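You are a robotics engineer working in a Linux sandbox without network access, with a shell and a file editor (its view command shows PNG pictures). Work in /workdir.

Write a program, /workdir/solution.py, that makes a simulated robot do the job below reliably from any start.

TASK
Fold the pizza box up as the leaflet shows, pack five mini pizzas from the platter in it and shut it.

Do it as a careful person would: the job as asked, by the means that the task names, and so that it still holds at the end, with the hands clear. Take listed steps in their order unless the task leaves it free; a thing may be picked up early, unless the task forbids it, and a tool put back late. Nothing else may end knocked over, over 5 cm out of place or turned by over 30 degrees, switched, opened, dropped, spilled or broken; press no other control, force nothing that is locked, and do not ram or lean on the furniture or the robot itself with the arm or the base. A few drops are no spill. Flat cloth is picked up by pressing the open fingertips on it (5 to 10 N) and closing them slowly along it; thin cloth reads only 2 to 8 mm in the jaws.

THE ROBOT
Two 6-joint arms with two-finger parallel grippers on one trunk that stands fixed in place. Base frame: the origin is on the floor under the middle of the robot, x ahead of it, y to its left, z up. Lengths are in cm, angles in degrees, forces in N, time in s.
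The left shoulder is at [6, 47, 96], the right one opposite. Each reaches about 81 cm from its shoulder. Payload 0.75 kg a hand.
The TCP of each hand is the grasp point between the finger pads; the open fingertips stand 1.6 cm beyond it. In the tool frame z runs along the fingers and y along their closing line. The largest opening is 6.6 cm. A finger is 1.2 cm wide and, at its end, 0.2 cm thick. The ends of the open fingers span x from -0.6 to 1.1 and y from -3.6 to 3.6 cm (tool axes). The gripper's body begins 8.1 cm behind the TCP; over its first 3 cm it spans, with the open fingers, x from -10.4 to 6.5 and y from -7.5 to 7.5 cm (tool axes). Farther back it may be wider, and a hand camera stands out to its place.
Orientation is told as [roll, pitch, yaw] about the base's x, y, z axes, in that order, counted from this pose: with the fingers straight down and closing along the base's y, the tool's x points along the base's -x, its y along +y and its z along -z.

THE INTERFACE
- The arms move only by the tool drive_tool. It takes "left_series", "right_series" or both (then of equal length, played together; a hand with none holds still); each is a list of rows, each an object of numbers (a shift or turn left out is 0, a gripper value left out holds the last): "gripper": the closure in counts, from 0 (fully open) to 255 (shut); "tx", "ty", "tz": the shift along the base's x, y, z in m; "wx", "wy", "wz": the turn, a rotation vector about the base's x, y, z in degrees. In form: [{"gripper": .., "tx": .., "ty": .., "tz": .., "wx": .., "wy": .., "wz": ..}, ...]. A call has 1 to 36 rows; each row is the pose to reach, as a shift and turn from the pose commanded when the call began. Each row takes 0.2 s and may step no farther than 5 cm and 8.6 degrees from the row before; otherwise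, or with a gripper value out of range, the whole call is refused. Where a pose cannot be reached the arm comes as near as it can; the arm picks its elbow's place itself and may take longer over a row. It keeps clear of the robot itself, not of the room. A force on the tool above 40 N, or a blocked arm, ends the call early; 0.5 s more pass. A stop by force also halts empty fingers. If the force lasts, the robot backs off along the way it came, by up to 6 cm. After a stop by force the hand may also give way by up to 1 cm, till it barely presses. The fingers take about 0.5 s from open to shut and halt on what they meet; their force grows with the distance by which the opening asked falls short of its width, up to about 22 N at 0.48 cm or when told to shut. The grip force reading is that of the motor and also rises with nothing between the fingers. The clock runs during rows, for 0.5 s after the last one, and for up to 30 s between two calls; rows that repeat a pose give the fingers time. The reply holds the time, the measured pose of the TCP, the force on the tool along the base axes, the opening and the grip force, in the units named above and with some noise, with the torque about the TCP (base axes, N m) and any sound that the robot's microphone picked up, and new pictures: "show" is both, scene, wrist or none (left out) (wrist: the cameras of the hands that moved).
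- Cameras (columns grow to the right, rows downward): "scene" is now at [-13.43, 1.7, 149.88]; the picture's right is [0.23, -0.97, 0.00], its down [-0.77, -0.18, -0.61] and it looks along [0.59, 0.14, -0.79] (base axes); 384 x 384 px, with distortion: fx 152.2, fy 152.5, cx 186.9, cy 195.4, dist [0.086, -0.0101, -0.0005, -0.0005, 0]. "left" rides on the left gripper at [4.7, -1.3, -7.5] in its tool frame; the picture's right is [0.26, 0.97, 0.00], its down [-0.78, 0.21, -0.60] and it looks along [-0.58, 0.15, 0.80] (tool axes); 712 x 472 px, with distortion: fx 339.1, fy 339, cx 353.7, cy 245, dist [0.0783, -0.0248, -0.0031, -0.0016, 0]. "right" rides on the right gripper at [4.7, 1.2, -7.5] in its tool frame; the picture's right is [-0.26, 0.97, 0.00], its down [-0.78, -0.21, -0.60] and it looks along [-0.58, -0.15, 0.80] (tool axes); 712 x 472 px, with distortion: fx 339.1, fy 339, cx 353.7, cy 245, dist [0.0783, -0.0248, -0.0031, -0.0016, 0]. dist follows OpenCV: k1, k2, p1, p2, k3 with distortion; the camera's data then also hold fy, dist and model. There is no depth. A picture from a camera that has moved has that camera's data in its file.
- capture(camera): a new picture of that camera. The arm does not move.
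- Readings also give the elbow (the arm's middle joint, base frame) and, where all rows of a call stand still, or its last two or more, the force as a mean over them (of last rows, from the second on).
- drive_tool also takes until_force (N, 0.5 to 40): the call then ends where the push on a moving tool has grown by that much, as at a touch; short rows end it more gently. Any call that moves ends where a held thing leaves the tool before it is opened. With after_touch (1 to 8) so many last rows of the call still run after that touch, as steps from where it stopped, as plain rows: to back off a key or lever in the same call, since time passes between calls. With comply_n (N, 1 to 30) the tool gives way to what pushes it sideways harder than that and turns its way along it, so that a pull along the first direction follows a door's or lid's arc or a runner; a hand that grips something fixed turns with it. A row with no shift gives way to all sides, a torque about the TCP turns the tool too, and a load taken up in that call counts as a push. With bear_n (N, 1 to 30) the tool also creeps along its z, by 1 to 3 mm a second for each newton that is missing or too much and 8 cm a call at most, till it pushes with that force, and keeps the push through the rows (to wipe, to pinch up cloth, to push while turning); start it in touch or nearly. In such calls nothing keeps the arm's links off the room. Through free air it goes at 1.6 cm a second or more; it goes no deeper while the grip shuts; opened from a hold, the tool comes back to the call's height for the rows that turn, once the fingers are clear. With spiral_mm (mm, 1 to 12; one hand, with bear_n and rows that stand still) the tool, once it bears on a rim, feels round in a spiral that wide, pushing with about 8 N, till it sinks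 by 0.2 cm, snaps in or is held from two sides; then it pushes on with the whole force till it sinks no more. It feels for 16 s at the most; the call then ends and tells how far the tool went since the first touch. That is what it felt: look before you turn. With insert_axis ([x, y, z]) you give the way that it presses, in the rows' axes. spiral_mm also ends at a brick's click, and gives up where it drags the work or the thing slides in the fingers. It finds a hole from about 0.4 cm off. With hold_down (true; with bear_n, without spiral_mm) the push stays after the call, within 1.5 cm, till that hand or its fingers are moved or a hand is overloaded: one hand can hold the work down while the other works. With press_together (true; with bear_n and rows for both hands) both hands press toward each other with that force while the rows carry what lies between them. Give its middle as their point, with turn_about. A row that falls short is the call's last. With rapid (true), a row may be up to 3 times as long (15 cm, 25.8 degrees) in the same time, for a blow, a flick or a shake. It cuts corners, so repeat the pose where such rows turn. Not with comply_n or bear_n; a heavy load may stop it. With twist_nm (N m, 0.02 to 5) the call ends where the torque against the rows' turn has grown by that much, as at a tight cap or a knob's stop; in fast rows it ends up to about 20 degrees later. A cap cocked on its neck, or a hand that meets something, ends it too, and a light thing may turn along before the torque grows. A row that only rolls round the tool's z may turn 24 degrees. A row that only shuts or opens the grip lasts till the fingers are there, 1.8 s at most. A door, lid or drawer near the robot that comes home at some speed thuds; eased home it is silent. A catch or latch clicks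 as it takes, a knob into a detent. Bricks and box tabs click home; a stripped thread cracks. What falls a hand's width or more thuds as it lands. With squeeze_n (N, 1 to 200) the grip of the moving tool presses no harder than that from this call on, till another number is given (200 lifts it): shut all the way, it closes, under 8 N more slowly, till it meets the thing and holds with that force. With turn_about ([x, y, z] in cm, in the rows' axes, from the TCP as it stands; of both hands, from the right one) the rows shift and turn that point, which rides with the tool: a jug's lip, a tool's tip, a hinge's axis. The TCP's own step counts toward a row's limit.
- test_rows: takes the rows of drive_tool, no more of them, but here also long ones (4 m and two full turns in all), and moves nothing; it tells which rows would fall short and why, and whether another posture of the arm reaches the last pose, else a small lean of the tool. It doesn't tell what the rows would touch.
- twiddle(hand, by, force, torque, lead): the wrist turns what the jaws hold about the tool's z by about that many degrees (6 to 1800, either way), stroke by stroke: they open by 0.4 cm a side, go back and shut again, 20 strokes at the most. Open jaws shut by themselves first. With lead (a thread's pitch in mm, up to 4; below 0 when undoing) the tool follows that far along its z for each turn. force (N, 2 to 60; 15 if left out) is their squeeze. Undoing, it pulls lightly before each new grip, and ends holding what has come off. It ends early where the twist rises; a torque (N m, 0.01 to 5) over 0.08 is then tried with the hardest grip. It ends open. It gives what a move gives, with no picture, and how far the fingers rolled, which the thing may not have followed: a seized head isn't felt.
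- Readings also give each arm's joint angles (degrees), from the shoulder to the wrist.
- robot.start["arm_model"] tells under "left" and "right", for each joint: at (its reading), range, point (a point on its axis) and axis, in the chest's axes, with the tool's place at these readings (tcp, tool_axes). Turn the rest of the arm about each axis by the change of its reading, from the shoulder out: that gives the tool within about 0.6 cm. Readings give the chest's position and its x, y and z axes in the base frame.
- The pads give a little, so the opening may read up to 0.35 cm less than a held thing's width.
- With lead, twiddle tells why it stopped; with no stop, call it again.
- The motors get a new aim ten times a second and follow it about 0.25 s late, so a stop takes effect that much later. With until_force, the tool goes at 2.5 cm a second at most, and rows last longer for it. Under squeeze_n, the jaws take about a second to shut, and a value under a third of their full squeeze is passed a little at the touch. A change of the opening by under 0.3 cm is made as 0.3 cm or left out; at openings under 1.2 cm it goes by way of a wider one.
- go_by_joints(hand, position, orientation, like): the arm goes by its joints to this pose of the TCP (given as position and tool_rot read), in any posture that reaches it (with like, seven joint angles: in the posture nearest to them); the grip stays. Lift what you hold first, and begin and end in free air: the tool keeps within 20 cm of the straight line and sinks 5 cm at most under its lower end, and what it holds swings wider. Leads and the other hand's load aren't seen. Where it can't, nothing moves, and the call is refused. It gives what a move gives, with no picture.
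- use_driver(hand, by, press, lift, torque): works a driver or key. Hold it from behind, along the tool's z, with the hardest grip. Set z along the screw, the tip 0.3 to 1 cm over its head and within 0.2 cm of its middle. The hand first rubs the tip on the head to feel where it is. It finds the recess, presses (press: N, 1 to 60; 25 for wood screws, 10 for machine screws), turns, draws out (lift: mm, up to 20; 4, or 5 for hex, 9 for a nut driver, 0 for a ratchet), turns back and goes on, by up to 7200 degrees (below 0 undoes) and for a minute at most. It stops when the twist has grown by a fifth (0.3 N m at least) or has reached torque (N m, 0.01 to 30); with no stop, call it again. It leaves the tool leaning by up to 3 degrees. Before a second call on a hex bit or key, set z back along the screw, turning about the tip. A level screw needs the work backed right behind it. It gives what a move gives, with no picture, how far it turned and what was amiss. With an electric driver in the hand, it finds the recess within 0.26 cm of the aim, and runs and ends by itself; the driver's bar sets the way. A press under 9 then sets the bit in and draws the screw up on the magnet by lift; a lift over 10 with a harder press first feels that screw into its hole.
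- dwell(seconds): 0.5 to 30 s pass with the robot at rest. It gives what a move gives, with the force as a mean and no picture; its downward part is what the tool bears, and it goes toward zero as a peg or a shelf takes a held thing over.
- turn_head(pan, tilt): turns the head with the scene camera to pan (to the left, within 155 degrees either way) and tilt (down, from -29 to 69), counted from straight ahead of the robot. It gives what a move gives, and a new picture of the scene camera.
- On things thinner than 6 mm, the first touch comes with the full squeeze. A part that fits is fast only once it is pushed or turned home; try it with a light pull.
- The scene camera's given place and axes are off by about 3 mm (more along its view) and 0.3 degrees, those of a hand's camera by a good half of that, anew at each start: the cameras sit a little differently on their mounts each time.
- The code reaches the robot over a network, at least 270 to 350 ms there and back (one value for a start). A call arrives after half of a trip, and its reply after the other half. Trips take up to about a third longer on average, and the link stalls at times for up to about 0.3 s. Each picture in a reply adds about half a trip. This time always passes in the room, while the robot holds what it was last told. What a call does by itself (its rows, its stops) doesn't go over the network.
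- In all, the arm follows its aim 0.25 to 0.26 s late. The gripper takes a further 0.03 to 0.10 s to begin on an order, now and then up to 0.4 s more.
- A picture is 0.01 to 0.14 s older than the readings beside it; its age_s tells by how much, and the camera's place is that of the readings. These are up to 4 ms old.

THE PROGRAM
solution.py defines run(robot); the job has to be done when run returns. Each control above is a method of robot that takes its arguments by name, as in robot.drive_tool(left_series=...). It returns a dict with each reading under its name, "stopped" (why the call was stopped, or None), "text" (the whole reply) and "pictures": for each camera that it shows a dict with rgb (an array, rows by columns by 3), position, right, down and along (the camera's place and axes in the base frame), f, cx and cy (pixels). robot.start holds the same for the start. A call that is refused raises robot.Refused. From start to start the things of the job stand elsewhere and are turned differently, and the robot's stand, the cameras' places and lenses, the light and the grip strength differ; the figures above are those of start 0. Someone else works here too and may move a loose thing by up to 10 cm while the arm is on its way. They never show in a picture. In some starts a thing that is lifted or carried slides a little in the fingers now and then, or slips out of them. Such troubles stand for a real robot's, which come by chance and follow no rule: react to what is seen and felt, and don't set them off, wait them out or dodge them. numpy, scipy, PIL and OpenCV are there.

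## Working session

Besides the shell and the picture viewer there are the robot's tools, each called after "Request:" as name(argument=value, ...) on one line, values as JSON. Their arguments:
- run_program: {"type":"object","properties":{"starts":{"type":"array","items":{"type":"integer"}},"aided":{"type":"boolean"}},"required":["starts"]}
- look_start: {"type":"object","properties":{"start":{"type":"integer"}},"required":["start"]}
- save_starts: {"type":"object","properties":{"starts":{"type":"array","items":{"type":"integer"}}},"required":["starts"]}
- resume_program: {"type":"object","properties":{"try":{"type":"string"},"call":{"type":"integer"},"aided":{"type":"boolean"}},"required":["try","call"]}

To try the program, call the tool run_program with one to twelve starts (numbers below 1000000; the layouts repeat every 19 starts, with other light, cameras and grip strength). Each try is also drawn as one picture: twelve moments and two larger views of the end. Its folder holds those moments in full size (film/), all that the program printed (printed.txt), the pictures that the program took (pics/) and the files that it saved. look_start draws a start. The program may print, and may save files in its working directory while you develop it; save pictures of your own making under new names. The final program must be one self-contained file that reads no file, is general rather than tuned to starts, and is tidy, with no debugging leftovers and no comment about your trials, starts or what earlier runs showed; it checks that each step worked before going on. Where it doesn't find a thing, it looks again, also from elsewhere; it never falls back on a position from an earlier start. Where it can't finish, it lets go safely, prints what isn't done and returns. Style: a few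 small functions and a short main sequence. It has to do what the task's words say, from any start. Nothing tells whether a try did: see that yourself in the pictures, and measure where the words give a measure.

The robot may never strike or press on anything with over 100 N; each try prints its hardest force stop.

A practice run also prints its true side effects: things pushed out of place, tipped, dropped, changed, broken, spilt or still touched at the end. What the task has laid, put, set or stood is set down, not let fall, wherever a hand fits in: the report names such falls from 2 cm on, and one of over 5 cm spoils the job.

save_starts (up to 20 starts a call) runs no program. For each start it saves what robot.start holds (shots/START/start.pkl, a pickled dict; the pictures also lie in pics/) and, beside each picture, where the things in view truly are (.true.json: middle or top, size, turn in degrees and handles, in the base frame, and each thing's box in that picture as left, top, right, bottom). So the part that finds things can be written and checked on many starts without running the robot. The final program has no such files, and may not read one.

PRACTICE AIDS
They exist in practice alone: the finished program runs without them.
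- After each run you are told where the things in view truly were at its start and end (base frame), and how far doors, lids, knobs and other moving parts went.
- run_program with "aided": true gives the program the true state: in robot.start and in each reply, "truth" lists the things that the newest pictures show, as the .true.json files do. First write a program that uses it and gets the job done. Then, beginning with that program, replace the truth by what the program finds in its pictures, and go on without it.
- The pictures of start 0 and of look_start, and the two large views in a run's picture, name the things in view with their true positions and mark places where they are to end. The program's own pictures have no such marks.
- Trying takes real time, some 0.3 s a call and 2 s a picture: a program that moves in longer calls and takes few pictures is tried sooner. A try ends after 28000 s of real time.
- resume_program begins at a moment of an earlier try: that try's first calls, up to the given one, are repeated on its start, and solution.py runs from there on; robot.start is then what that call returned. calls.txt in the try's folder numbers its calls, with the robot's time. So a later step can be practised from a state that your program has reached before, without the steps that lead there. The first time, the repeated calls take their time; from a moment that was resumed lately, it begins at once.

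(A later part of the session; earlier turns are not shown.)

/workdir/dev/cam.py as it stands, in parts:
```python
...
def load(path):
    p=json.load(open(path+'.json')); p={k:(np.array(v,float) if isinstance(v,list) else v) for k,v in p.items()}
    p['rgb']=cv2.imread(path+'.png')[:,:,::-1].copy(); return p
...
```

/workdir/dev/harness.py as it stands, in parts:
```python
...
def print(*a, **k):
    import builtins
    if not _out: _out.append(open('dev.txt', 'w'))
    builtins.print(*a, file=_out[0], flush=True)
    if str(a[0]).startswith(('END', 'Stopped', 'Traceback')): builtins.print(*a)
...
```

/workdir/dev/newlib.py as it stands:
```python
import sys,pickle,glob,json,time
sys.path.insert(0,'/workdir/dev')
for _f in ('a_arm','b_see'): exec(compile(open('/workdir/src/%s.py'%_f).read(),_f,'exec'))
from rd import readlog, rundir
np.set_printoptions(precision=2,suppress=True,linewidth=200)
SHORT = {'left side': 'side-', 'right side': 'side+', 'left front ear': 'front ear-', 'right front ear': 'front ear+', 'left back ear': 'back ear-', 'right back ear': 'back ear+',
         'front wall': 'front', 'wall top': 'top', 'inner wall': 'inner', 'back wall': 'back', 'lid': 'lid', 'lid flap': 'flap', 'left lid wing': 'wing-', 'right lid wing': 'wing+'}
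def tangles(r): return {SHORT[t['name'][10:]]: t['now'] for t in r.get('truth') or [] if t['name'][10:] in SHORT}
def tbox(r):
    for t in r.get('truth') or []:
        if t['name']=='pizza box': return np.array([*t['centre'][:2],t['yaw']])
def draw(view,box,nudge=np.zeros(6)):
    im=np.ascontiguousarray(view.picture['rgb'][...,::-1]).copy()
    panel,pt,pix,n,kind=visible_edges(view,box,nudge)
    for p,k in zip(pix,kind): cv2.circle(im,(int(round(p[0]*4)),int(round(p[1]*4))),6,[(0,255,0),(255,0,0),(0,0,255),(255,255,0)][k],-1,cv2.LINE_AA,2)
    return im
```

```bash
cd /workdir; cat src/d_bench.py
```

```text
# ---------------------------------------------------------------- the robot at the table

HEAD_AIMS = (5, 55), (-20, 58), (30, 58)
MIDDLE = np.array([0, 8.0, 0])
NEAREST_X, FARTHEST_X = 27.0, 64.5
SHOVES = ('flap', flat((8.4, 35.6)), flat((0, -7))), ('front', flat((-9.25, -18.3)), flat((0, 24)))


class Bench:
    """Does movements, and keeps its idea of the box up to date."""

    def __init__(self, robot):
        self.robot, self.rig = robot, Rig(robot)
        self.left, self.right = self.rig.arms
        self.box, self.home, self.guesses = Box([40, 10, TABLE], 0), None, [{}]
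        self.todo, self.firmness = {arm: [] for arm in self.rig.arms}, 1.0

    def other(self, arm):
        return self.left if arm is self.right else self.right

    def azimuth(self, arm, point):
        """The direction from a shoulder to a point, both in the box's axes."""
        return heading(point - self.box.local(arm.shoulder))

    def plan(self, arm, stages):
        p, axes, gap, _ = self.box.hand(stages[0][0][0])
        plans, row = [], (arm.solve(p, axes), gap, NO_PUSH)
        for poses, step, turn, options in stages:
            poses = [(p, axes, gap, push * self.firmness) for p, axes, gap, push in map(self.box.hand, poses)]
            plans.append((arm.line(row, poses, step, turn), options))
            row = plans[-1][0][-1]
        return plans

    def begin(self, arm, movements):
        """Fly to the start of the first of these movements that the arm can follow to its end, clear of the other arm."""
        self.finish(arm)
        for stages in movements:
            try:
                plans = self.plan(arm, stages)
            except OutOfReach:
                continue
            first = plans[0][0]
            if arm.clearance(first, self.other(arm)) > 1.3:
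                self.rig.fly(arm, *first[0][:2])
                self.todo[arm] = plans
                return
        raise OutOfReach("out of the %s hand's reach" % arm.name)

    def go_on(self, arm, count=1):
        """Play the next stages of the arm's movement."""
        for _ in range(count):
            plan, options = self.todo[arm].pop(0)
            reply = self.rig.play(arm, plan, **options)
        return reply

    def repeat(self, arm, done, tries=4):
        """Play the next stage again and again; gives whether it had its effect."""
        plan, options = self.todo[arm].pop(0)
        return any(self.rig.play(arm, plan, **options) and done() for _ in range(tries))

    def go_until(self, arm, done):
        """Play no more stages than it takes, and then the last one."""
        for _ in self.todo[arm][:-1]:
            if not done():
                self.go_on(arm)
        del self.todo[arm][:-1]
        self.finish(arm)

    def finish(self, arm):
        return self.go_on(arm, len(self.todo[arm])) if self.todo[arm] else None

    def do(self, arm, movements):
        self.begin(arm, movements)
        return self.finish(arm)

    def hold(self, arm, v, force, tilt):
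        """Hold the base down with one hand, until that hand is given something else to do."""
        point = np.array([0, v, CARD])
        if not self.todo[arm]:
            self.begin(arm, (pressing(point, pointing(self.azimuth(arm, point) + 10 * arm.sign, tilt + more), force) for more in (0, 5, 10, 15)))
            self.go_on(arm)

    def park(self, *arms):
        for arm in arms:
            self.finish(arm)
            q = arm.solve(np.array([30, -32 * arm.sign, 102]), DOWN)
            if np.abs(q - arm.goal).max() > 0.1 or arm.adrift:
                self.rig.fly(arm, q, OPEN)

    def let_go(self):
        """Give up the present movements: loosen both grips and lift the hands straight up."""
        for arm in self.rig.arms:
            self.todo[arm], (p, axes) = [], arm.pose(arm.goal)
            gap = min(arm.width + 1.3 * (arm.width > 0.1), OPEN)
            lifts = [0.3] * 4 + list(steps(0.3, max(TABLE + 15 - p[2], 1), 3))
            for count in range(len(lifts), 0, -1):
                try:
                    plan = arm.line((arm.goal, gap, NO_PUSH), [(p + UP * h, axes, gap, NO_PUSH) for h in lifts[:count]], 1.5)
                    self.rig.play(arm, plan, squeeze_n=200)
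                    break
                except Trouble:
                    continue

    def photograph(self, arm, poses):
        """A picture of the hand camera from the first of these poses that the arm reaches."""
        return self.do(arm, ([stage(p, show='wrist')] for p in poses))['pictures'][arm.name]

    def view(self, arm, target, distance, tilt, azimuth):
        """A view of a point of the box, just ahead of the fingertips."""
        picture = self.photograph(arm, (pose(target, pointing(azimuth, tilt + more), [-2, 0, distance], OPEN) for more in (0, 7, -7, 14, -14, 21)))
        return View(picture, *arm.camera(picture, arm.q))

    def overview(self, attempt=0):
        """A view of the whole table from the head."""
        pan, tilt = HEAD_AIMS[attempt % len(HEAD_AIMS)]
        picture = self.robot.turn_head(pan=pan, tilt=tilt)['pictures']['scene']
        return View(picture, *camera_of(picture))

    def expect(self, *guesses):
        """Note how creases may be after the next movement: each guess gives for some a likely, lowest and highest angle."""
        self.guesses = guesses

    def guessed(self, guess):
        return self.box.but(angles={name: likely for name, (likely, _, _) in guess.items()})

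    def look(self, arm, target, distance=18, tilt=20, facing=None):
        """Measure the box's place with a hand camera. Creases that may have moved get a further view, from aside or facing this way."""
        target = np.array(target, float)
        azimuth = self.azimuth(arm, target)
        further = (distance + 4, tilt - 12, azimuth + 40 * arm.sign) if facing is None else (16, 5, facing)
        views = [self.view(arm, target, *further)] if any(self.guesses) else []
        for farther, aside in ((0, 0), (7, -20), (7, 20)):
            views.append(self.view(arm, target, distance + farther, tilt, azimuth + aside * arm.sign))
            fits = [track(views, self.guessed(guess), {name: angles[1:] for name, angles in guess.items()}) for guess in self.guesses]
            fit = max(fits, key=Fit.evidence)
            if fit.good:
                self.box, self.guesses = fit.box, [{}]
                return views[-1]
        raise Trouble('the box is not where it was')

    def search(self, turn, within):
        """Find the box roughly with the head camera, turned and shifted by no more than this."""
        self.park(*self.rig.arms)
        for attempt in range(len(HEAD_AIMS)):
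            view = self.overview(attempt)
            box = find_box(view, [self.guessed(guess).but(turn=a) for guess in self.guesses for a in np.arange(-turn, turn, 3)], within)
            if box:
                self.box = Box(box.place, box.yaw, self.box.angles)
                return view
        raise Trouble('the box is nowhere to be seen')

    def off_home(self):
        """The shift, in the box's axes, and the turn that would bring the box to its place."""
        return flat(self.box.local(self.home.world(MIDDLE)) - MIDDLE), wrapped(self.home.yaw - self.box.yaw)

    def at_home(self, distance, angle):
        shift, turn = self.off_home()
        return np.linalg.norm(shift) <= distance and abs(turn) <= angle

    def slide(self, shift):
        """Shift the box with a hand that presses on its base or, if that lies too near the robot, on its lid."""
        arm = self.left if self.box.angles['back'] < 8 else self.right
        spots = [flat((0, v)) for v in ((1, 20, 29) if arm is self.left else (-2,))]
        spot = max(spots, key=lambda spot: min(self.box.world(spot)[0], self.box.world(spot + shift)[0], NEAREST_X))
        azimuth = self.azimuth(arm, spot + shift / 2)
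        self.park(self.other(arm))
        self.do(arm, (dragging([spot, spot + shift * 1.15], pointing(azimuth, tilt)) for tilt in (12, 20, 28, 35)))
        self.box = self.box.but(self.box.axes @ shift)
        self.look(arm, spot, 22)

    def shove_for(self, turn):
        """The panel and the point of its edge to push on for this turn, at the end that lies farther off; and the pivot."""
        shoves = [(name, edge * [np.sign(turn), 1, 1], pivot) for name, edge, pivot in SHOVES]
        return max(shoves, key=lambda shove: self.box.but(turn=turn / 2).world(shove[1] - MIDDLE)[0])

    def swung(self, turn):
        pivot = self.shove_for(turn)[2]
        return self.box.but(self.box.axes @ (pivot - rz(np.radians(turn)) @ pivot), turn)

    def swing(self, turn):
        """Turn the box by drawing one of its ends toward a shoulder; gives whether a hand had room for that."""
        name, edge, pivot = self.shove_for(turn)
        out = ACROSS * np.sign(edge[0])
        points = [edge + out * 1.8] + [pivot + rz(np.radians(a)) @ (edge - pivot) for a in np.linspace(0, turn, 5)]
        if self.box.angles[name] > 10 or self.box.world(points[0])[0] > FARTHEST_X:
            return False
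        arm = min(self.rig.arms, key=lambda arm: (self.box.local(arm.shoulder) - edge) @ (out + unit(self.box.local(arm.shoulder) - edge)))
        self.park(self.other(arm))
        self.do(arm, (shoving(points, pointing(self.azimuth(arm, edge), tilt)) for tilt in (5, 15, 25, 35)))
        self.box = self.swung(turn)
        self.look(arm, MIDDLE, 22)
        return True

    def nudge_home(self, angle):
        shift, turn = self.off_home()
        if abs(turn) <= angle or np.linalg.norm(shift) > 6 or not self.swing(np.clip(turn, -16, 16)):
            self.slide(shift)

    def move_box(self, home, distance, angle):
        """Give the box a new place and bring it there."""
        self.home = home
        self.insist('slide the box into place', lambda: self.at_home(distance, angle), lambda _: self.nudge_home(angle), tries=10, at_home=False)

    def recover(self):
        """Take the hands away and find the box anew; creases that were in doubt stay so."""
        guesses = self.guesses
        self.let_go()
        self.search(45, 16)
        if self.box.angles['back'] < 8:
            self.look(self.left, MIDDLE / 2, 24)
        else:
            self.look(self.right, (0, -4, 2), 26, 35)
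        self.park(*self.rig.arms)
        self.guesses = guesses

    def insist(self, aim, done, action, inspect=lambda: None, tries=4, at_home=True):
        """Act and inspect till it has had its effect.

        A box that has strayed is slid back first. After trouble it is sought anew, and after too much force the hands press less.
        """
        trouble, firmness = None, 1.0
        for attempt in range(tries):
            try:
                if trouble:
                    self.recover()
                    inspect()
                if done():
                    return
                if at_home and not self.at_home(*(1.5, 5) if isinstance(trouble, OutOfReach) else (3, 12)):
                    self.move_box(self.home, 1.2, 5 if self.box.angles['front'] < 10 else 12)
                    self.park(*self.rig.arms)
                trouble, self.firmness = None, firmness
                action(attempt)
                inspect()
            except Trouble as new_trouble:
                trouble, firmness = new_trouble, max(firmness - 0.1 * ('passed its limit' in str(new_trouble)), 0.8)
                print('Trying again to %s: %s' % (aim, trouble))
            self.firmness = 1.0
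        if trouble or not done():
            raise Trouble('could not ' + aim)


# ---------------------------------------------------------------- getting ready

SHOTS = (0, 14, 19, 15, 0), (6, 8, 14, 10, 60), (-6, 6, 14, 20, -50), (3, 2, 9, 35, 15), (2, 10, 12, 5, 110), (-3, 10, 16, 25, -20)
WORK_X, PACK_X = 41.5, 40.5
TURN_Y, TURN_STEP = 22.0, 20.0
SINK = 0.04


def take_shots(bench, arm):
    """Pictures of the flat blank with the wrist in many postures."""
    shots, end = [], np.sign(bench.box.local(arm.shoulder)[1])
    for u, v, height, tilt, roll in SHOTS:
        point = np.array([u, v * end, height])
        axes = (pointing(bench.azimuth(arm, point), tilt + more, -roll * arm.sign) for more in (0, 10, 20, 30))
        try:
            picture = bench.photograph(arm, (pose(point, a, np.zeros(3), OPEN) for a in axes))
        except OutOfReach:
            continue
        shots.append((arm, arm.q, picture))
        arm.learn_softness()
    bench.park(arm)
    return shots


def touch_blank(bench, arm):
    """The arm's readings with its fingertips on the flat blank."""
    point = np.array([0, 13 * np.sign(bench.box.local(arm.shoulder)[1]), 0])
    bench.begin(arm, (pressing(point, pointing(bench.azimuth(arm, point), tilt), 8) for tilt in (5, 15, 25, 35)))
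    bench.go_on(arm)
    touch = arm, arm.q
    bench.park(arm)
    return touch


def fit_arms(arms, sights, touches, box):
    """Set the arms' errors so that all sights and touches of the box agree; gives the box and each sight's misfit."""
    def placed(x):
        return Box(box.place + x[:3], box.yaw + x[3])

    def misfits(x):
        moved = placed(x)
        for arm, error in zip(arms, x[4:].reshape(len(arms), -1)):
            arm.error = error
        for arm, q, picture, fit in sights:
            axes, eye = arm.camera(picture, q)
            turn = rotvec(box.axes @ moved.axes.T @ axes @ fit.views[0].axes.T)
            spread = fit.covariance[:6, :6] + np.diag([np.radians(0.08)] * 3 + [0.04] * 3) ** 2
            yield np.linalg.solve(np.linalg.cholesky(spread), np.r_[turn, box.world(moved.local(eye)) - fit.views[0].eye] - fit.nudges[0])
        for p, axes in (arm.pose(q) for arm, q in touches):
            yield [(moved.local(p + axes @ lowest(axes, 0))[2] - CARD + SINK) / 0.04]

    size = np.r_[2, 2, 0.4, 6, np.tile(ERROR_SIZE, len(arms))]
    best = least_squares(lambda x: np.concatenate([*misfits(x), x / size]), np.zeros(len(size)), loss='soft_l1', f_scale=2.5,
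                         x_scale=size, max_nfev=25).x
    return placed(best), [np.sqrt(np.mean(np.square(miss))) for miss in misfits(best)]


def calibrate(bench, arms):
    """Learn how far the hands truly are from their readings, with the blank as a target."""
    for _ in range(3):
        shots = [shot for arm in arms for shot in take_shots(bench, arm)]
        for camera, reaches in (((4, 1.5), (50, 30, 16, 8, 5, 4)), ((2, 1), (24, 12, 6, 4))):
            sights = [(arm, q, picture, Fit([View(picture, *arm.camera(picture, q))], bench.box, camera, (0.001, 0.001), {}, reaches))
                      for arm, q, picture in shots]
            sights, target = [sight for sight in sights if sight[3].count >= 30], bench.box
            bench.box, misfit = fit_arms(arms, sights, [], target)
        if all(sum(sight[0] is arm and miss < 2 for sight, miss in zip(sights, misfit)) >= 5 for arm in arms):
            bench.box, _ = fit_arms(arms, sights, [touch_blank(bench, arm) for arm in arms], target)
            return
        bench.search(45, 16)
    raise Trouble('could not get a steady sight of the blank')


def other_things(view, box):
    """Points of the table where a view shows something other than the box."""
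    cells = np.dstack([GRID, np.full(GRID.shape[:2], box.place[2])])[card_map(view) > 0]
    return cells[~covers(box, view.eye, cells, 2.5) & ~covers(Box(box.place, box.yaw), view.eye, cells, 2.5)]


def free_place(view, box, x, front, first_y):
    """A square pose of the box, as near to the right hand as the platter allows; front is how far its end reaches."""
    others = other_things(view, box)
    for y in np.arange(first_y, first_y + 12):
        ahead = others - [x, y, 0]
        if np.sum((np.abs(ahead[:, 0]) < 12) & (ahead[:, 1] > -front - 3) & (ahead[:, 1] < 0)) < 6:
            break
    return Box([x, y, box.place[2]], 0, box.angles)


def turn_round(bench, others):
    """Walk a blank round whose lid lies the wrong way, keeping it short of the leaflet."""
    def one_step(_):
        after = bench.swung(TURN_STEP)
        shift = flat((limit - after.world(np.vstack(OUTLINES) @ np.eye(2, 3))[:, 0].max(), TURN_Y - after.world(MIDDLE)[1]))
        if not (-1.5 < shift[0] < 4 and abs(shift[1]) < 5 and bench.swing(TURN_STEP)):
            bench.slide(shift @ bench.box.axes)

    behind = others[(others[:, 0] > 55) & (np.abs(others[:, 1] - TURN_Y) < 32), 0]
    limit = np.sort(np.r_[behind - 5, [FARTHEST_X] * 9])[8]
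    bench.insist('turn the blank round', lambda: abs(bench.box.yaw) < 45, one_step, tries=36, at_home=False)


def lay_out(bench):
    """Find the blank and lay it where both hands can work on it."""
    view = bench.search(180, 60)
    others, goal = other_things(view, bench.box), free_place(view, bench.box, WORK_X, 20.2, 6)
    calibrate(bench, bench.rig.arms)
    turn_round(bench, others)
    bench.move_box(goal, 1, 3)
    bench.park(*bench.rig.arms)
```

```bash
cd /workdir; cat src/e_job.py; diff tmp/src_067/d_bench.py src/d_bench.py; for f in a_arm b_see c_moves e_job; do diff tmp/src_067/$f.py src/$f.py; done; cat dev/mk.sh
```

```text
# ---------------------------------------------------------------- the job

def about(angles, spread=10):
    """A guess that creases are near these angles."""
    return {name: (angle, angle - spread, angle + spread) for name, angle in angles.items()}


SIDES = {'-': -1, '+': 1}
PIZZAS = 5
SPOTS = [(3.9, 4.8), (-3.9, 4.8), (0, 0.1), (3.9, -4.6), (-3.9, -4.6)]
ROLLED = about({'front': 90, 'top': 87, 'inner': 92, 'side-': 90, 'side+': 90, 'front ear-': 90, 'front ear+': 90}, 2)
SPRUNG = {'front': (52, 20, 80), 'top': (57, 10, 80), 'side-': (74, 60, 92), 'side+': (74, 60, 92), 'inner': (50, 0, 70),
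          'front ear-': (74, 50, 100), 'front ear+': (74, 50, 100)}
OPEN_LID = [about({'back': back, 'lid': lid, 'flap': 52}, 12) for back, lid in ((50, 52), (46, 37), (74, 64), (24, 4))]


def leans(best):
    return best + np.array([0, 8, -8, 16, -16, 24, 32])


def look_at_flap(bench, arm, name):
    """Look at a flap from both its sides: from one alone, a low flap looks much like a high one."""
    crease, out = flap(name)[:2]
    bench.look(arm, crease, facing=heading(-out if out @ (crease - bench.box.local(arm.shoulder)) > -15 else out))


def nick(bench, arm, name, *also):
    """Leave a flat flap standing a little off the table; also names a crease that may share the bend."""
    def expect(lifted):
        bench.expect({name: (12, 7, 25) if lifted else (0, -3, 20), **{other: (3 * lifted, -2, 10) for other in also}})

    def once(attempt):
        expect(False)
        bench.begin(arm, (nicking(name, lean, (13, 20, 15, 24)[attempt % 4]) for lean in (0, 4, -4, 10, -10)))
        bench.go_on(arm, 3)
        expect(arm.width > arm.gap + 0.4)

    bench.insist('lift the edge of the ' + name, lambda: bench.box.angles[name] >= 6.5, once, lambda: look_at_flap(bench, arm, name), 9)


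def curl(bench, arm, name, least, top, lean):
    """Curl a flap, again and again, till it rests at least so far up."""
    def once(_):
        angle = bench.box.angles[name]
        rest = spring_back(curl_path(FLAPS[name][2], angle, top)[1][-1][2])
        bench.expect({name: (rest, min(angle - 6, 20), rest + 20)})
        bench.do(arm, (curling(name, angle, top, lean) for lean in leans(lean)))

    nick(bench, arm, name)
    bench.insist('fold the ' + name, lambda: bench.box.angles[name] >= least, once, lambda: look_at_flap(bench, arm, name), 8)


def raise_sides(bench):
    """Fold the sides well past upright, as they spring back. The front's edge is lifted first, while nothing is in the way."""
    nick(bench, bench.right, 'inner', 'top')
    bench.park(bench.right)
    curl(bench, bench.left, 'side-', 66, 150, 10)
    curl(bench, bench.left, 'side+', 66, 150, 0)


def tuck_ear(bench, arm, name, least, top, lean):
    side, end = SIDES[name[-1]], 1 if 'back' in name else -1

    def once(attempt):
        angle, wall, farther = bench.box.angles[name], bench.box.angles['side' + name[-1]], min(top + 8 * attempt, 178)
        bench.hold(bench.other(arm), *((-7, 20, 38) if end > 0 else (6, 18, 37)))
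        bench.expect({name: (spring_back(farther), min(angle - 6, 20), 110)})
        bench.do(arm, (tucking_ear(side, end, wall, angle, farther, lean) for lean in leans(lean)))

    bench.insist('tuck the ' + name, lambda: bench.box.angles[name] >= least, once, lambda: bench.look(arm, (side * 7, end * 7, 2), 16, 12))


def tuck_ears(bench):
    tuck_ear(bench, bench.left, 'back ear+', 86, 178, 20)
    tuck_ear(bench, bench.left, 'back ear-', 86, 178, 10)
    bench.park(bench.left, bench.right)
    tuck_ear(bench, bench.right, 'front ear-', 62, 145, 15)
    tuck_ear(bench, bench.right, 'front ear+', 62, 145, 30)


def raise_front(bench):
    def push_over(_):
        bench.hold(bench.left, 6, 18, 37)
        edge = bench.box.point('inner', [0, -20.2, 0]) - flap('front')[0]
        bench.expect({'front': (50, min(bench.box.angles['front'] - 4, 20), 70), 'top': (2, 0, 14)})
        bench.do(bench.right, (stroking('front', heading([-edge[1], edge[2]]), 115, lean, 20, 6, 0.5) for lean in leans(0)))

    bench.insist('raise the front wall', lambda: bench.box.angles['front'] >= 40, push_over, lambda: bench.look(bench.right, (0, -12, 2), 20, 0), 6)


def roll_front(bench):
    """Roll the inner wall over the front ears. The left hand holds first one side upright, then the other, so that their ears get caught."""
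    def clamp(side):
        bench.begin(bench.left, (clamping(side, lean) for lean in leans(25)))
        bench.go_on(bench.left)

    def roll(_):
        angles, bench.rig.heard = bench.box.angles, ''
        bench.expect(SPRUNG)
        clamp(1)
        bench.begin(bench.right, (rolling(angles['front'], angles['top'] + angles['inner'], lean) + seating(lean) for lean in range(0, 30, 4)))
        bench.go_on(bench.right, 2)
        clamp(-1)
        bench.go_on(bench.right)
        if not bench.repeat(bench.right, lambda: 0.6 < bench.right.width < 1.2):
            raise Trouble('the two walls are not together')
        bench.go_on(bench.right)
        bench.finish(bench.left)
        bench.expect(ROLLED, SPRUNG)
        ridge = np.array([-7, bench.box.local(bench.right.pose(bench.right.q)[0])[1] + 0.5, WALL + 0.2])
        bench.begin(bench.left, (pressing(ridge, jaws(ACROSS, FORWARD, 38, lean)[0], 25, UP * 4 - FORWARD * 12) for lean in (5, 10, 15)))
        bench.go_on(bench.left)
        bench.go_until(bench.right, lambda: 'click' in bench.rig.heard)
        bench.park(bench.left)
        if 'click' in bench.rig.heard:
            bench.expect(ROLLED)

    bench.park(*bench.rig.arms)
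    bench.move_box(free_place(bench.overview(), bench.box, PACK_X, 12, 0), 1.5, 8)
    bench.insist('roll the front wall', lambda: bench.box.angles['front'] > 82 and bench.box.angles['inner'] > 80, roll,
                 lambda: bench.look(bench.right, (0, -6, 2), 18, 12))
    bench.park(bench.right)


def raise_lid(bench):
    """Fold the lid's wings and flap while it still lies flat, and bring it up. The flap is left springy: that will hold the lid shut."""
    def lift(_):
        bench.hold(bench.right, -4, 15, 25)
        angle = bench.box.angles['back']
        bench.expect({'back': (21, min(angle - 4, 0), 50)})
        bench.do(bench.left, (raising_lid(angle, lean) for lean in leans(0)))

    curl(bench, bench.left, 'wing+', 88, 178, -15)
    curl(bench, bench.left, 'flap', 46, 109, 5)
    curl(bench, bench.left, 'wing-', 88, 178, 5)
    bench.insist('raise the lid', lambda: bench.box.angles['back'] >= 12, lift, lambda: bench.look(bench.left, (0, 20, 4), 24))
    bench.park(*bench.rig.arms)


def pizzas_in_box(bench):
    """The places of the packed pizzas in the box's axes, from two views."""
    arm, target, packed = bench.right, np.array([-2.5, -2.5, 0]), []
    for view in bench.look(arm, target, 26, 10), bench.view(arm, target, 24, 10, bench.azimuth(arm, target) + 35):
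        for place in map(bench.box.local, find_pizzas(view, bench.box.world([0, 0, CARD + PIZZA_HEIGHT]), 14)):
            if np.abs(place[:2]).max() < 8.5 and all(np.linalg.norm(place - other) > 3 for other in packed):
                packed.append(place)
    return packed


def free_spot(packed):
    """The next place in the box with room for a pizza and the fingers."""
    def room(spot):
        return min([0.3] + [np.linalg.norm(p[:2] - spot - [du, 0]) - need for p in packed for du, need in ((0, 5.4), (-3.1, 3), (3.1, 3))])

    others = [(u, v) for v in np.linspace(5.2, -4.8, 21) for u in np.linspace(4.4, -4.4, 23)]
    return np.array([*max(SPOTS + others, key=room), CARD + PIZZA_HEIGHT / 2])


def next_pizza(bench):
    """The rough place, in the box's axes, of the nearest pizza that is not yet packed."""
    middle = np.array([42, -18, bench.box.place[2] + PLATTER_HEIGHT + PIZZA_HEIGHT])
    for attempt in range(5):
        if attempt == 1:
            bench.park(bench.right)
        view = bench.overview(attempt) if attempt < 3 else bench.view(bench.right, np.array([0, -20.0 * (attempt - 2), 0]), 30, 5, 20)
        found = [p for p in map(bench.box.local, find_pizzas(view, middle, 36)) if np.abs(p[:2]).max() > 11]
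        if found:
            return min(found, key=np.linalg.norm) - UP * PIZZA_HEIGHT / 2
    raise Trouble('no more pizzas to be seen')


def close_sight(bench, source):
    """Go on toward a pizza and see where its middle truly is: on the platter, or lower down on the table. Also gives whether that is exact."""
    arm = bench.right
    picture = bench.go_on(arm)['pictures'][arm.name]
    view, rough = View(picture, *arm.camera(picture, arm.q)), bench.box.world(source)
    for place in sorted(find_pizzas(view, rough + UP * PIZZA_HEIGHT / 2, 12), key=lambda p: np.linalg.norm(p - rough))[:1]:
        ring = place[:2] + 3.6 * np.array([[cos_sin(a) for a in range(0, 360, 10)]])
        tan, _, clear = view.from_above(view.layers, bench.box.place[2] + PLATTER_HEIGHT, ring)[0].T
        top = bench.box.place[2] + PIZZA_HEIGHT + PLATTER_HEIGHT * (np.median(tan[clear > 0.5]) > view.grey + 0.06)
        place = view.eye + (place - view.eye) * (top - view.eye[2]) / (place[2] - view.eye[2])
        exact = sauce_centre(view, place)
        return bench.box.local(place if exact is None else exact) - UP * PIZZA_HEIGHT / 2, exact is not None
    return None, False


def aim_at_pizza(bench, target):
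    """Bring the open fingers just over a pizza, checking on the way that it is where they aim."""
    arm, source = bench.right, None
    for _ in range(7):
        aimed = next_pizza(bench) if source is None else source
        grip = bench.azimuth(arm, aimed) + 20
        bench.begin(arm, (moving_pizza(aimed, pointing(grip, tilt), target, pointing(82, tilt)) for tilt in range(10, 40, 5)))
        for tolerance in (1.2, 0.4):
            source, exact = close_sight(bench, aimed)
            if not exact or np.linalg.norm(source - aimed) > tolerance:
                break
        else:
            return
        bench.todo[arm] = []
    raise Trouble('no clear sight of a pizza')


def pack(bench):
    def one_more(_):
        aim_at_pizza(bench, free_spot(packed))
        for count in (2, 1):
            bench.go_on(bench.right, count)
            if bench.right.width < 3.5:
                print('The pizza is not in the fingers.')
                return bench.let_go()

    def count():
        packed[:] = pizzas_in_box(bench)

    packed = []
    bench.move_box(bench.home, 1.5, 14)
    bench.insist('pack all the pizzas', lambda: len(packed) >= PIZZAS, one_more, count, 14, False)


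def lid_angle(bench):
    return bench.box.angles['back'] + bench.box.angles['lid']


def tuck_lid(bench):
    """Swing the lid over with the left hand; the right takes it on and bends its flap in behind the front wall."""
    left, right, angles = bench.left, bench.right, bench.box.angles
    bench.expect(about({'back': 88, 'lid': 68}), *OPEN_LID)
    bench.begin(right, (pressing(np.array([0, -9.9, WALL]), pointing(85 - more, 55), 10, FORWARD * 10 + UP * 4) for more in (0, 10, 20)))
    bench.go_on(right)
    bench.begin(left, (swinging_lid(angles['back'], angles['lid'], azimuth) for azimuth in (-75, -65, -55)))
    bench.go_on(left)
    bench.finish(right)
    bench.go_on(left)
    bench.look(right, (0, -10, 4), 16, 40)
    bench.expect(about({'back': 88, 'lid': 88, 'flap': 88}), *OPEN_LID)
    if lid_angle(bench) < 145:
        raise Trouble('the lid has not come over')
    bench.begin(right, (tucking_flap(lid_angle(bench), bench.box.angles['flap'], lean) for lean in leans(3)))
    bench.go_on(right)
    bench.begin(left, (backing(azimuth) for azimuth in (-80, -65)))
    bench.go_on(left)
    bench.finish(right)
    bench.park(left)


def shut(bench):
    """Tuck the lid in and, once it is seen to stay, press it home."""
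    def look():
        bench.look(bench.right, (0, -6, 4), 20, 35)

    def once(_):
        if lid_angle(bench) < 162:
            tuck_lid(bench)
            look()
        if lid_angle(bench) >= 162:
            bench.expect(about({'back': 88, 'lid': 94, 'flap': 86}, 6), *OPEN_LID)
            bench.do(bench.right, (pressing(np.array([0, -7, WALL]), pointing(70, tilt), 5) for tilt in (30, 36)))

    bench.insist('shut the lid', lambda: lid_angle(bench) > 174, once, look, 5, False)


STEPS = lay_out, raise_sides, tuck_ears, raise_front, roll_front, raise_lid, pack, shut


def run(robot):
    bench, left_to_do = Bench(robot), list(STEPS)
    try:
        while left_to_do:
            left_to_do[0](bench)
            del left_to_do[0]
        bench.park(*bench.rig.arms)
    except Trouble as trouble:
        print('Stopped: %s. Not done: %s.' % (trouble, ', '.join(step.__name__.replace('_', ' ') for step in left_to_do) or 'clearing the hands'))
        bench.let_go()
5,6c5,6
< FARTHEST_X = 64.5
< SHOVES = {False: ('wing+', flat((13.15, 28)), flat((0, -12))), True: ('front', flat((9.25, -18.3)), flat((0, 24)))}
---
> NEAREST_X, FARTHEST_X = 27.0, 64.5
> SHOVES = ('flap', flat((8.4, 35.6)), flat((0, -7))), ('front', flat((-9.25, -18.3)), flat((0, 24)))
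161c161
<         """Shift the box with a hand that presses on its base."""
---
>         """Shift the box with a hand that presses on its base or, if that lies too near the robot, on its lid."""
163c163,164
<         spot = np.array([0, 1.0 if arm is self.left else -2.0, 0])
---
>         spots = [flat((0, v)) for v in ((1, 20, 29) if arm is self.left else (-2,))]
>         spot = max(spots, key=lambda spot: min(self.box.world(spot)[0], self.box.world(spot + shift)[0], NEAREST_X))
169a171,179
>     def shove_for(self, turn):
>         """The panel and the point of its edge to push on for this turn, at the end that lies farther off; and the pivot."""
>         shoves = [(name, edge * [np.sign(turn), 1, 1], pivot) for name, edge, pivot in SHOVES]
>         return max(shoves, key=lambda shove: self.box.but(turn=turn / 2).world(shove[1] - MIDDLE)[0])
> 
>     def swung(self, turn):
>         pivot = self.shove_for(turn)[2]
>         return self.box.but(self.box.axes @ (pivot - rz(np.radians(turn)) @ pivot), turn)
> 
171,175c181,185
<         """Turn the box by drawing the far edge of one of its ends nearer; gives whether a hand had room for that."""
<         name, edge, pivot = SHOVES[turn < 0]
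<         points = [edge + ACROSS * 1.8] + [pivot + rz(np.radians(a)) @ (edge - pivot) for a in np.linspace(0, turn, 5)]
<         place = self.box.world(points[0])
<         if self.box.angles[name] > 10 or place[0] > FARTHEST_X:
---
>         """Turn the box by drawing one of its ends toward a shoulder; gives whether a hand had room for that."""
>         name, edge, pivot = self.shove_for(turn)
>         out = ACROSS * np.sign(edge[0])
>         points = [edge + out * 1.8] + [pivot + rz(np.radians(a)) @ (edge - pivot) for a in np.linspace(0, turn, 5)]
>         if self.box.angles[name] > 10 or self.box.world(points[0])[0] > FARTHEST_X:
177c187
<         arm = min(self.rig.arms, key=lambda arm: np.linalg.norm(place - arm.shoulder))
---
>         arm = min(self.rig.arms, key=lambda arm: (self.box.local(arm.shoulder) - edge) @ (out + unit(self.box.local(arm.shoulder) - edge)))
180c190
<         self.box = self.box.but(self.box.axes @ (pivot - rz(np.radians(turn)) @ pivot), turn)
---
>         self.box = self.swung(turn)
236a247
> TURN_Y, TURN_STEP = 22.0, 20.0
304a316,321
> def other_things(view, box):
>     """Points of the table where a view shows something other than the box."""
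>     cells = np.dstack([GRID, np.full(GRID.shape[:2], box.place[2])])[card_map(view) > 0]
>     return cells[~covers(box, view.eye, cells, 2.5) & ~covers(Box(box.place, box.yaw), view.eye, cells, 2.5)]
> 
> 
307,308c324
<     cells = np.dstack([GRID, np.full(GRID.shape[:2], box.place[2])])[card_map(view) > 0]
<     others = cells[~covers(box, view.eye, cells, 2.5) & ~covers(Box(box.place, box.yaw), view.eye, cells, 2.5)]
---
>     others = other_things(view, box)
315a332,344
> def turn_round(bench, others):
>     """Walk a blank round whose lid lies the wrong way, keeping it short of the leaflet."""
>     def one_step(_):
>         after = bench.swung(TURN_STEP)
>         shift = flat((limit - after.world(np.vstack(OUTLINES) @ np.eye(2, 3))[:, 0].max(), TURN_Y - after.world(MIDDLE)[1]))
>         if not (-1.5 < shift[0] < 4 and abs(shift[1]) < 5 and bench.swing(TURN_STEP)):
>             bench.slide(shift @ bench.box.axes)
> 
>     behind = others[(others[:, 0] > 55) & (np.abs(others[:, 1] - TURN_Y) < 32), 0]
>     limit = np.sort(np.r_[behind - 5, [FARTHEST_X] * 9])[8]
>     bench.insist('turn the blank round', lambda: abs(bench.box.yaw) < 45, one_step, tries=36, at_home=False)
> 
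> 
319c348
<     goal = free_place(view, bench.box, WORK_X, 20.2, 6)
---
>     others, goal = other_things(view, bench.box), free_place(view, bench.box, WORK_X, 20.2, 6)
320a350
>     turn_round(bench, others)
322a353,354
> 
> 
#!/bin/bash
# dev/mk.sh [UNTIL-step|-] [run call step]   |  dev/mk.sh plain
cd /workdir
cat src/[a-e]_*.py > solution.py
[ "$1" = plain ] && exit
U=None; [ -n "$1" ] && [ "$1" != - ] && U="'$1'"
R=None; [ -n "$2" ] && R="('$(ls -d /workdir/runs/$2* | tail -1)', $3, '$4')"
{ echo; cat dev/logrobot.py; echo "LIMIT, UNTIL, RESUME = ${LIMIT:-4500}, $U, $R"; cat dev/harness.py; [ -n "$EXTRA" ] && cat $EXTRA; } >> solution.py
python3 -c "import solution" && echo built
```

```bash
cd /workdir; python3 - <<'E'
import json,glob
for s in range(19):
    f=glob.glob(f'shots/{s}/pics/*scene*.true.json') or glob.glob(f'shots/{s}/**/*scene*.true.json',recursive=True)
    d=json.load(open(f[0]))
    things=d if isinstance(d,list) else d.get('things',d)
    if s==7: print([ (t.get('name'),) for t in things]); 
    for t in things:
        if 'leaf' in t.get('name',''): print(s,{k:v for k,v in t.items() if k not in('box',)})
E
cat dev/top.py | head -40; cat tmp/x68.py; sed -n 1,80p dev/mock.py
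```

```text
[('pizza box',), ('mini pizza',), ('pizza box inside',), ('mini pizza',), ('mini pizza',), ('mini pizza',), ('mini pizza',), ('pizza box back wall',), ('pizza box lid',), ('pizza box right lid wing',), ('pizza box left back ear',), ('pizza box left lid wing',), ('pizza box right side',), ('pizza box lid flap',), ('platter',), ('pizza box left side',)]
from newlib import *
ims=[]
for s in sys.argv[1:]:
    st=pickle.load(open('/workdir/shots/%s/start.pkl'%s,'rb')); pic=st['pictures']['scene']; v=View(pic,*camera_of(pic))
    g=np.stack(np.meshgrid(np.arange(100,-10,-0.2),np.arange(90,-70,-0.2),indexing='ij'),-1)
    im=np.ascontiguousarray(v.from_above(pic['rgb'].astype(np.float32),74.0,g).astype(np.uint8)[...,::-1])
    P=lambda x,y:(int((90-y)*5),int((100-x)*5))
    for x in range(0,100,10): cv2.line(im,P(x,90),P(x,-70),(255,255,0),1); cv2.putText(im,str(x),P(x,90),0,0.45,(0,0,255),1)
    for y in range(-60,90,20): cv2.line(im,P(100,y),P(-10,y),(255,255,0),1); cv2.putText(im,str(y),P(-8,y),0,0.45,(0,0,255),1)
    tb=[t for t in json.load(open('/workdir/shots/%s/pics/000_scene.true.json'%s))['things'] if t['name']=='pizza box'][0]
    b=Box([*tb['centre'][:2],74],tb['yaw'])
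    for o in OUTLINES: cv2.polylines(im,[np.array([P(*b.world(flat(p))[:2]) for p in o])],True,(0,255,0),1)
    for y in (47,-47): cv2.circle(im,P(6,y),5,(0,0,255),-1); cv2.circle(im,P(6,y),5*68,(0,0,255),1)
    ims.append(im)
cv2.imwrite('/tmp/m.png',np.vstack([np.hstack(ims[i:i+2]) for i in range(0,len(ims),2)]))
_sw0, _sl0 = Bench.swing, Bench.slide
def _sw(self, turn):
    r = _sw0(self, turn); print('swing', round(turn), r, self.box.world(MIDDLE), round(self.box.yaw)); return r
def _sl(self, shift):
    r = _sl0(self, shift); print('slide', self.box.axes @ shift, self.box.world(MIDDLE), round(self.box.yaw))
Bench.swing, Bench.slide = _sw, _sl
STEPS = STEPS[:1]
"""Kinematic mock: runs the job with perfect looks; reports hand-hand clearance and hand-box clearance in flights."""
import sys, pickle, glob, traceback
sys.path.insert(0,'/workdir/dev')
for _f in sorted(glob.glob('/workdir/src/[a-e]_*.py')): exec(compile(open(_f).read(),_f,'exec'))
import os
if os.environ.get('EXTRA'):
    SHORT={}; _ab=str; exec(open(os.environ['EXTRA']).read())
np.set_printoptions(precision=1,suppress=True,linewidth=200)
def hand_balls(s, gap):
    B = [(0.3, k * (gap / 2 + y), z, r) for k in (-1, 1) for y, z, r in ((0.15, 1.1, 0.5), (0.4, 0, 0.8), (0.7, -1.6, 1.15), (0.9, -3.6, 1.7), (0.7, -6.0, 2.3))]
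    B += [(0, y, -9.5, 2.4) for y in (-5.8, -3, 0, 3, 5.8)] + [(0, 0, z, 3.3) for z in (-12.5, -16, -20)]
    B += [(-8.0, 0, -11.3, 3.0), (-4.5, 0, -12.3, 1.6), (5.2, 1.2 * s, -8.3, 1.5), (3, 1.0 * s, -9.5, 1.3)]
    return np.array(B)
def arm_balls(arm, q, gap):
    p, R, _, pt = arm.chain(q); B = hand_balls(arm.sign, gap)
    fore = pt[3] + (pt[2] - pt[3]) * np.linspace(0.1, 1, 8)[:, None]
    return np.vstack([np.c_[p + B[:, :3] @ R.T, B[:, 3]], np.c_[fore, np.full(8, 3.0)]])
def apart(A, B):
    return (np.linalg.norm(A[:, None, :3] - B[None, :, :3], axis=2) - A[:, None, 3] - B[None, :, 3]).min()
def box_clear(box, B):
    best=(99,None)
    for i,(turn,shift) in enumerate(zip(*box.frames())):
        l=(B[:,:3]-shift)@turn
        out=np.maximum((l[:,:2]@OUTWARD[i].T-(OUTLINES[i]*OUTWARD[i]).sum(1)).max(1),0)
        d=np.hypot(out,l[:,2])-B[:,3]-0.15
        if d.min()<best[0]: best=(d.min(),NAMES[i]+'/%d'%d.argmin())
    return best
class Refused(Exception): pass
class Fake:
    Refused=Refused
    def __init__(s,start):
        s.start=start; s.arms={n:Arm(n,start) for n in ('left','right')}
        s.q={n:a.q.copy() for n,a in s.arms.items()}; s.cmd={n:a.command for n,a in s.arms.items()}; s.gap={n:6.6 for n in s.arms}
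        s.clock=0; s.calls=0; s.trace=[]; s.pics=0
    def reply(s,show=None):
        r={'stopped':None,'text':'heard: click, click','pictures':{c:None for c in ('left','right','scene')}}
        s.calls+=1; s.clock+=0.9; s.pics+=bool(show)
        for n,a in s.arms.items():
            p,R=a.forward(s.q[n]); r[n+'_position']=p; r[n+'_tool_rot']=Rotation.from_matrix(R@DOWN).as_euler('xyz',degrees=True)
            r[n+'_ft_force']=np.zeros(3); r[n+'_finger_force']=0; r[n+'_joint angles']=np.insert(np.degrees(s.q[n]),2,0); r[n+'_grip_width']=0.85 if getattr(s,'thin',0) else max(s.gap[n]+0.6,5)
        return r
    def drive_tool(s,show=None,**kw):
        for n,a in s.arms.items():
            rows=kw.get(n+'_series')
            if not rows: continue
            assert len(rows)<=36
            p0,R0=s.cmd[n]; pp,Rp=p0,R0
            for r in rows:
                p=p0+100*np.array([r['tx'],r['ty'],r['tz']]); R=rotation(np.radians([r['wx'],r['wy'],r['wz']]))@R0
                assert np.linalg.norm(p-pp)<=5 and np.degrees(np.linalg.norm(rotvec(R@Rp.T)))<=8.6
                pp,Rp=p,R; s.gap[n]=OPEN*(1-r['gripper']/255)
                q=a.inverse(p,R,s.q[n])
                if q is None: print('   !! command out of reach',n,p); continue
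                real=s.bench.rig.arms[n=='right']
                s.q[n]=q-real.lead(q)-real.strain(q,real.push)*0
            s.cmd[n]=(p,R)
        s.clock+=0.2*max(len(kw.get(n+'_series') or []) for n in s.arms)
        return s.reply(show)
    def go_by_joints(s,hand,position,orientation,like):
        R=Rotation.from_euler('xyz',orientation,degrees=True).as_matrix()@DOWN; s.cmd[hand]=(np.array(position),R)
        q=s.arms[hand].inverse(np.array(position),R,np.radians(np.delete(like,2))); d=np.abs(q-s.q[hand]).max()
        if d>0.2: print('   go_by_joints big',hand,np.degrees(q-s.q[hand]))
        s.q[hand]=q-s.bench.rig.arms[hand=='right'].lead(q)
        return s.reply()
    def dwell(s,**kw): return s.reply()
    def turn_head(s,**kw): return s.reply(True)
def main(n,verbose=True,jitter=(0,0,0)):
    global other_things, View, calibrate, free_place, find_box, pizzas_in_box, next_pizza, close_sight
    start=pickle.load(open('/workdir/shots/%d/start.pkl'%n,'rb'))
    import json
    things=json.load(open('/workdir/shots/%d/pics/000_scene.true.json'%n))['things']
    tb=[t for t in things if t['name']=='pizza box'][0]; pizzas=[np.array(t['centre']) for t in things if t['name']=='mini pizza']
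    for c in ('left','right'):
        for t in json.load(open('/workdir/shots/%d/pics/000_%s.true.json'%(n,c)))['things']:
            if t['name']=='mini pizza' and all(np.linalg.norm(p-t['centre'])>1 for p in pizzas): pizzas.append(np.array(t['centre']))
    start['truth']=things
    robot=Fake(start); bench=Bench(robot); robot.bench=bench; packed=[]
    def report(what,flight):
        tr,robot.trace=robot.trace,[]
        if not tr: return
```

```bash
cd /workdir; sed -n 1,110p src/c_moves.py
```

```text
# ---------------------------------------------------------------- movements
# A pose is (TCP, tool axes, gap of the jaws, push of the fingertips), in the box's own axes.
# A movement is a list of stages. The hand flies to its first pose and then goes in straight lines.

SKIN = CARD / 2
WALL = 5.1
PIZZA_HEIGHT, PLATTER_HEIGHT = 1.55, 1.2
ROLL_AT = 5.0
PAD_GIVE = 0.008
ACROSS, FORWARD = flat((1, 0)), flat((0, -1))
BETWEEN_TIPS = np.array([0.3, 0, TIP])
FLAPS = {'side-': ((-9.65, 5), FORWARD, 4.8), 'side+': ((9.65, 7), FORWARD, 4.8), 'front': ((0, -10.16), ACROSS, 10.04),
         'inner': ((0, -15.64), ACROSS, 4.56), 'flap': ((0, 34.3), ACROSS, 4.1),
         'wing-': ((-9.2, 26), FORWARD, 3.95), 'wing+': ((9.2, 26), FORWARD, 3.95)}


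def stage(*poses, step=1.0, turn=5.0, **options):
    return poses, step, turn, options


def pose(point, axes, spot, gap, push=NO_PUSH):
    """The pose that puts a spot of the tool at a point."""
    return point - axes @ spot, axes, gap, push


def jaws(out, along, rise, lean):
    """Tool axes that close along out, raised by rise, with the fingers leaning toward along; and the side of the outer finger."""
    (c, s), (lean_c, lean_s) = cos_sin(rise), cos_sin(lean)
    closing, fingers = out * c + UP * s, (out * s - UP * c) * lean_c + along * lean_s
    outer = 1 if np.cross(closing, fingers) @ along < 0 else -1
    return np.array([np.cross(outer * closing, fingers), outer * closing, fingers]).T, outer


def lowest(axes, gap, sides=(-1, 1)):
    """The lowest spot of the fingertips."""
    corners = np.array([(x, side * (gap / 2 + y), TIP) for x in (-0.2, 0.8) for y in (0, 0.25) for side in sides])
    height = corners @ axes[2]
    return corners[height < height.min() + 0.03].mean(0)


def pad(gap, side, lean):
    """The spot at the end of one finger's pad."""
    return BETWEEN_TIPS + [np.clip(lean / 10, -0.5, 0.5), side * gap / 2, 0]


def flap(name):
    """Where a crease is worked, the directions outward and along it, and the length of its flap."""
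    crease, along, length = FLAPS[name]
    return flat(crease) + UP * SKIN, flat(PANELS[name][2]), along, length


def wall_axes(out, angle):
    """The directions up a wall that is folded by angle, and away from its outer face."""
    c, s = cos_sin(angle)
    return out * c + UP * s, out * s - UP * c


def folded(name, point, **angles):
    return Box((0, 0, 0), 0, angles).point(name, point)


def spring_back(angle):
    """About where a crease comes to rest after it was folded so far."""
    return 0.56 * (angle - 10)


def pressing(point, axes, force, away=UP * 8):
    """Press on a point with shut fingers; then leave."""
    def at(shift, push=NO_PUSH):
        return pose(point + shift, axes, lowest(axes, 0), 0, push)

    return [stage(at(UP * 6.5), at(UP * 0.7), at(UP * 0), at(UP * 0, -UP * force)),
            stage(at(UP * 0), at(UP * 0.7), at(away), step=2)]


def dragging(points, axes, force=11):
    """Press open fingertips on the card and slide them, and the card with them, along a row of points."""
    def at(point, lift, push=NO_PUSH):
        return pose(point + UP * (CARD + lift), axes, lowest(axes, OPEN), OPEN, push)

    first, last = points[0], points[-1]
    slide = [at(b, 0, force * (0.6 * unit(b - a) - UP)) for a, b in zip(points, points[1:])]
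    return [stage(at(first, 8), at(first, 0.7), at(first, 0), at(first, 0, -UP * force)),
            stage(*slide, *slide[-1:] * 2, step=1.2),
            stage(at(last, 0, -UP * force), at(last, 0), at(last, 0.7), at(last, 8), step=2)]


def shoving(points, axes):
    """Slide shut fingertips over the table along a row of points, pushing the card's edge ahead of them."""
    def at(point, lift, push=NO_PUSH):
        return pose(point + UP * lift, axes, lowest(axes, 0), 0, push)

    first, last = points[0], points[-1]
    slide = [at(b, 0, 6 * (0.7 * unit(b - a) - UP)) for a, b in zip(points, points[1:])]
    return [stage(at(first, 8), at(first, 0.7), at(first, 0), at(first, 0, -UP * 6)),
            stage(*slide, *slide[-1:] * 2, at(last, 0), at(last - unit(last - points[-2]) * 0.7, 0.5), at(last, 8), step=1.2)]


def nicking(name, lean, squeeze):
    """Break the crease of a flap that lies flat: one fingertip holds the card down, the other pad lifts the edge by friction."""
    crease, out, along, length = flap(name)
    behind = 6.15 - length

    def at(a, press, short=0.0, gap=None, lift=0.0):
        edge = np.array([behind, -SKIN]) + np.dot((length, SKIN), wall_axes(np.array([1, 0, 0]), a))[::2]
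        axes, outer = jaws(out, along, heading(edge), lean)
        gap = gap or np.linalg.norm(edge) - 0.1
        point = crease - out * (behind + 0.1) + UP * (SKIN + lift - PAD_GIVE * press)
        return pose(point, axes, lowest(axes, gap, [-outer]), gap - short, -UP * press - out * np.interp(a, [0, 8], [4, 9]) * (short > 0))
```

```bash
cd /workdir/dev; python3 top.py 7 16 15 17; python3 -c "
import cv2
im=cv2.imread('/tmp/m.png'); cv2.imwrite('/tmp/m.png',cv2.resize(im,None,fx=0.9,fy=0.9,interpolation=cv2.INTER_AREA))"
```

```text
(no output)
```

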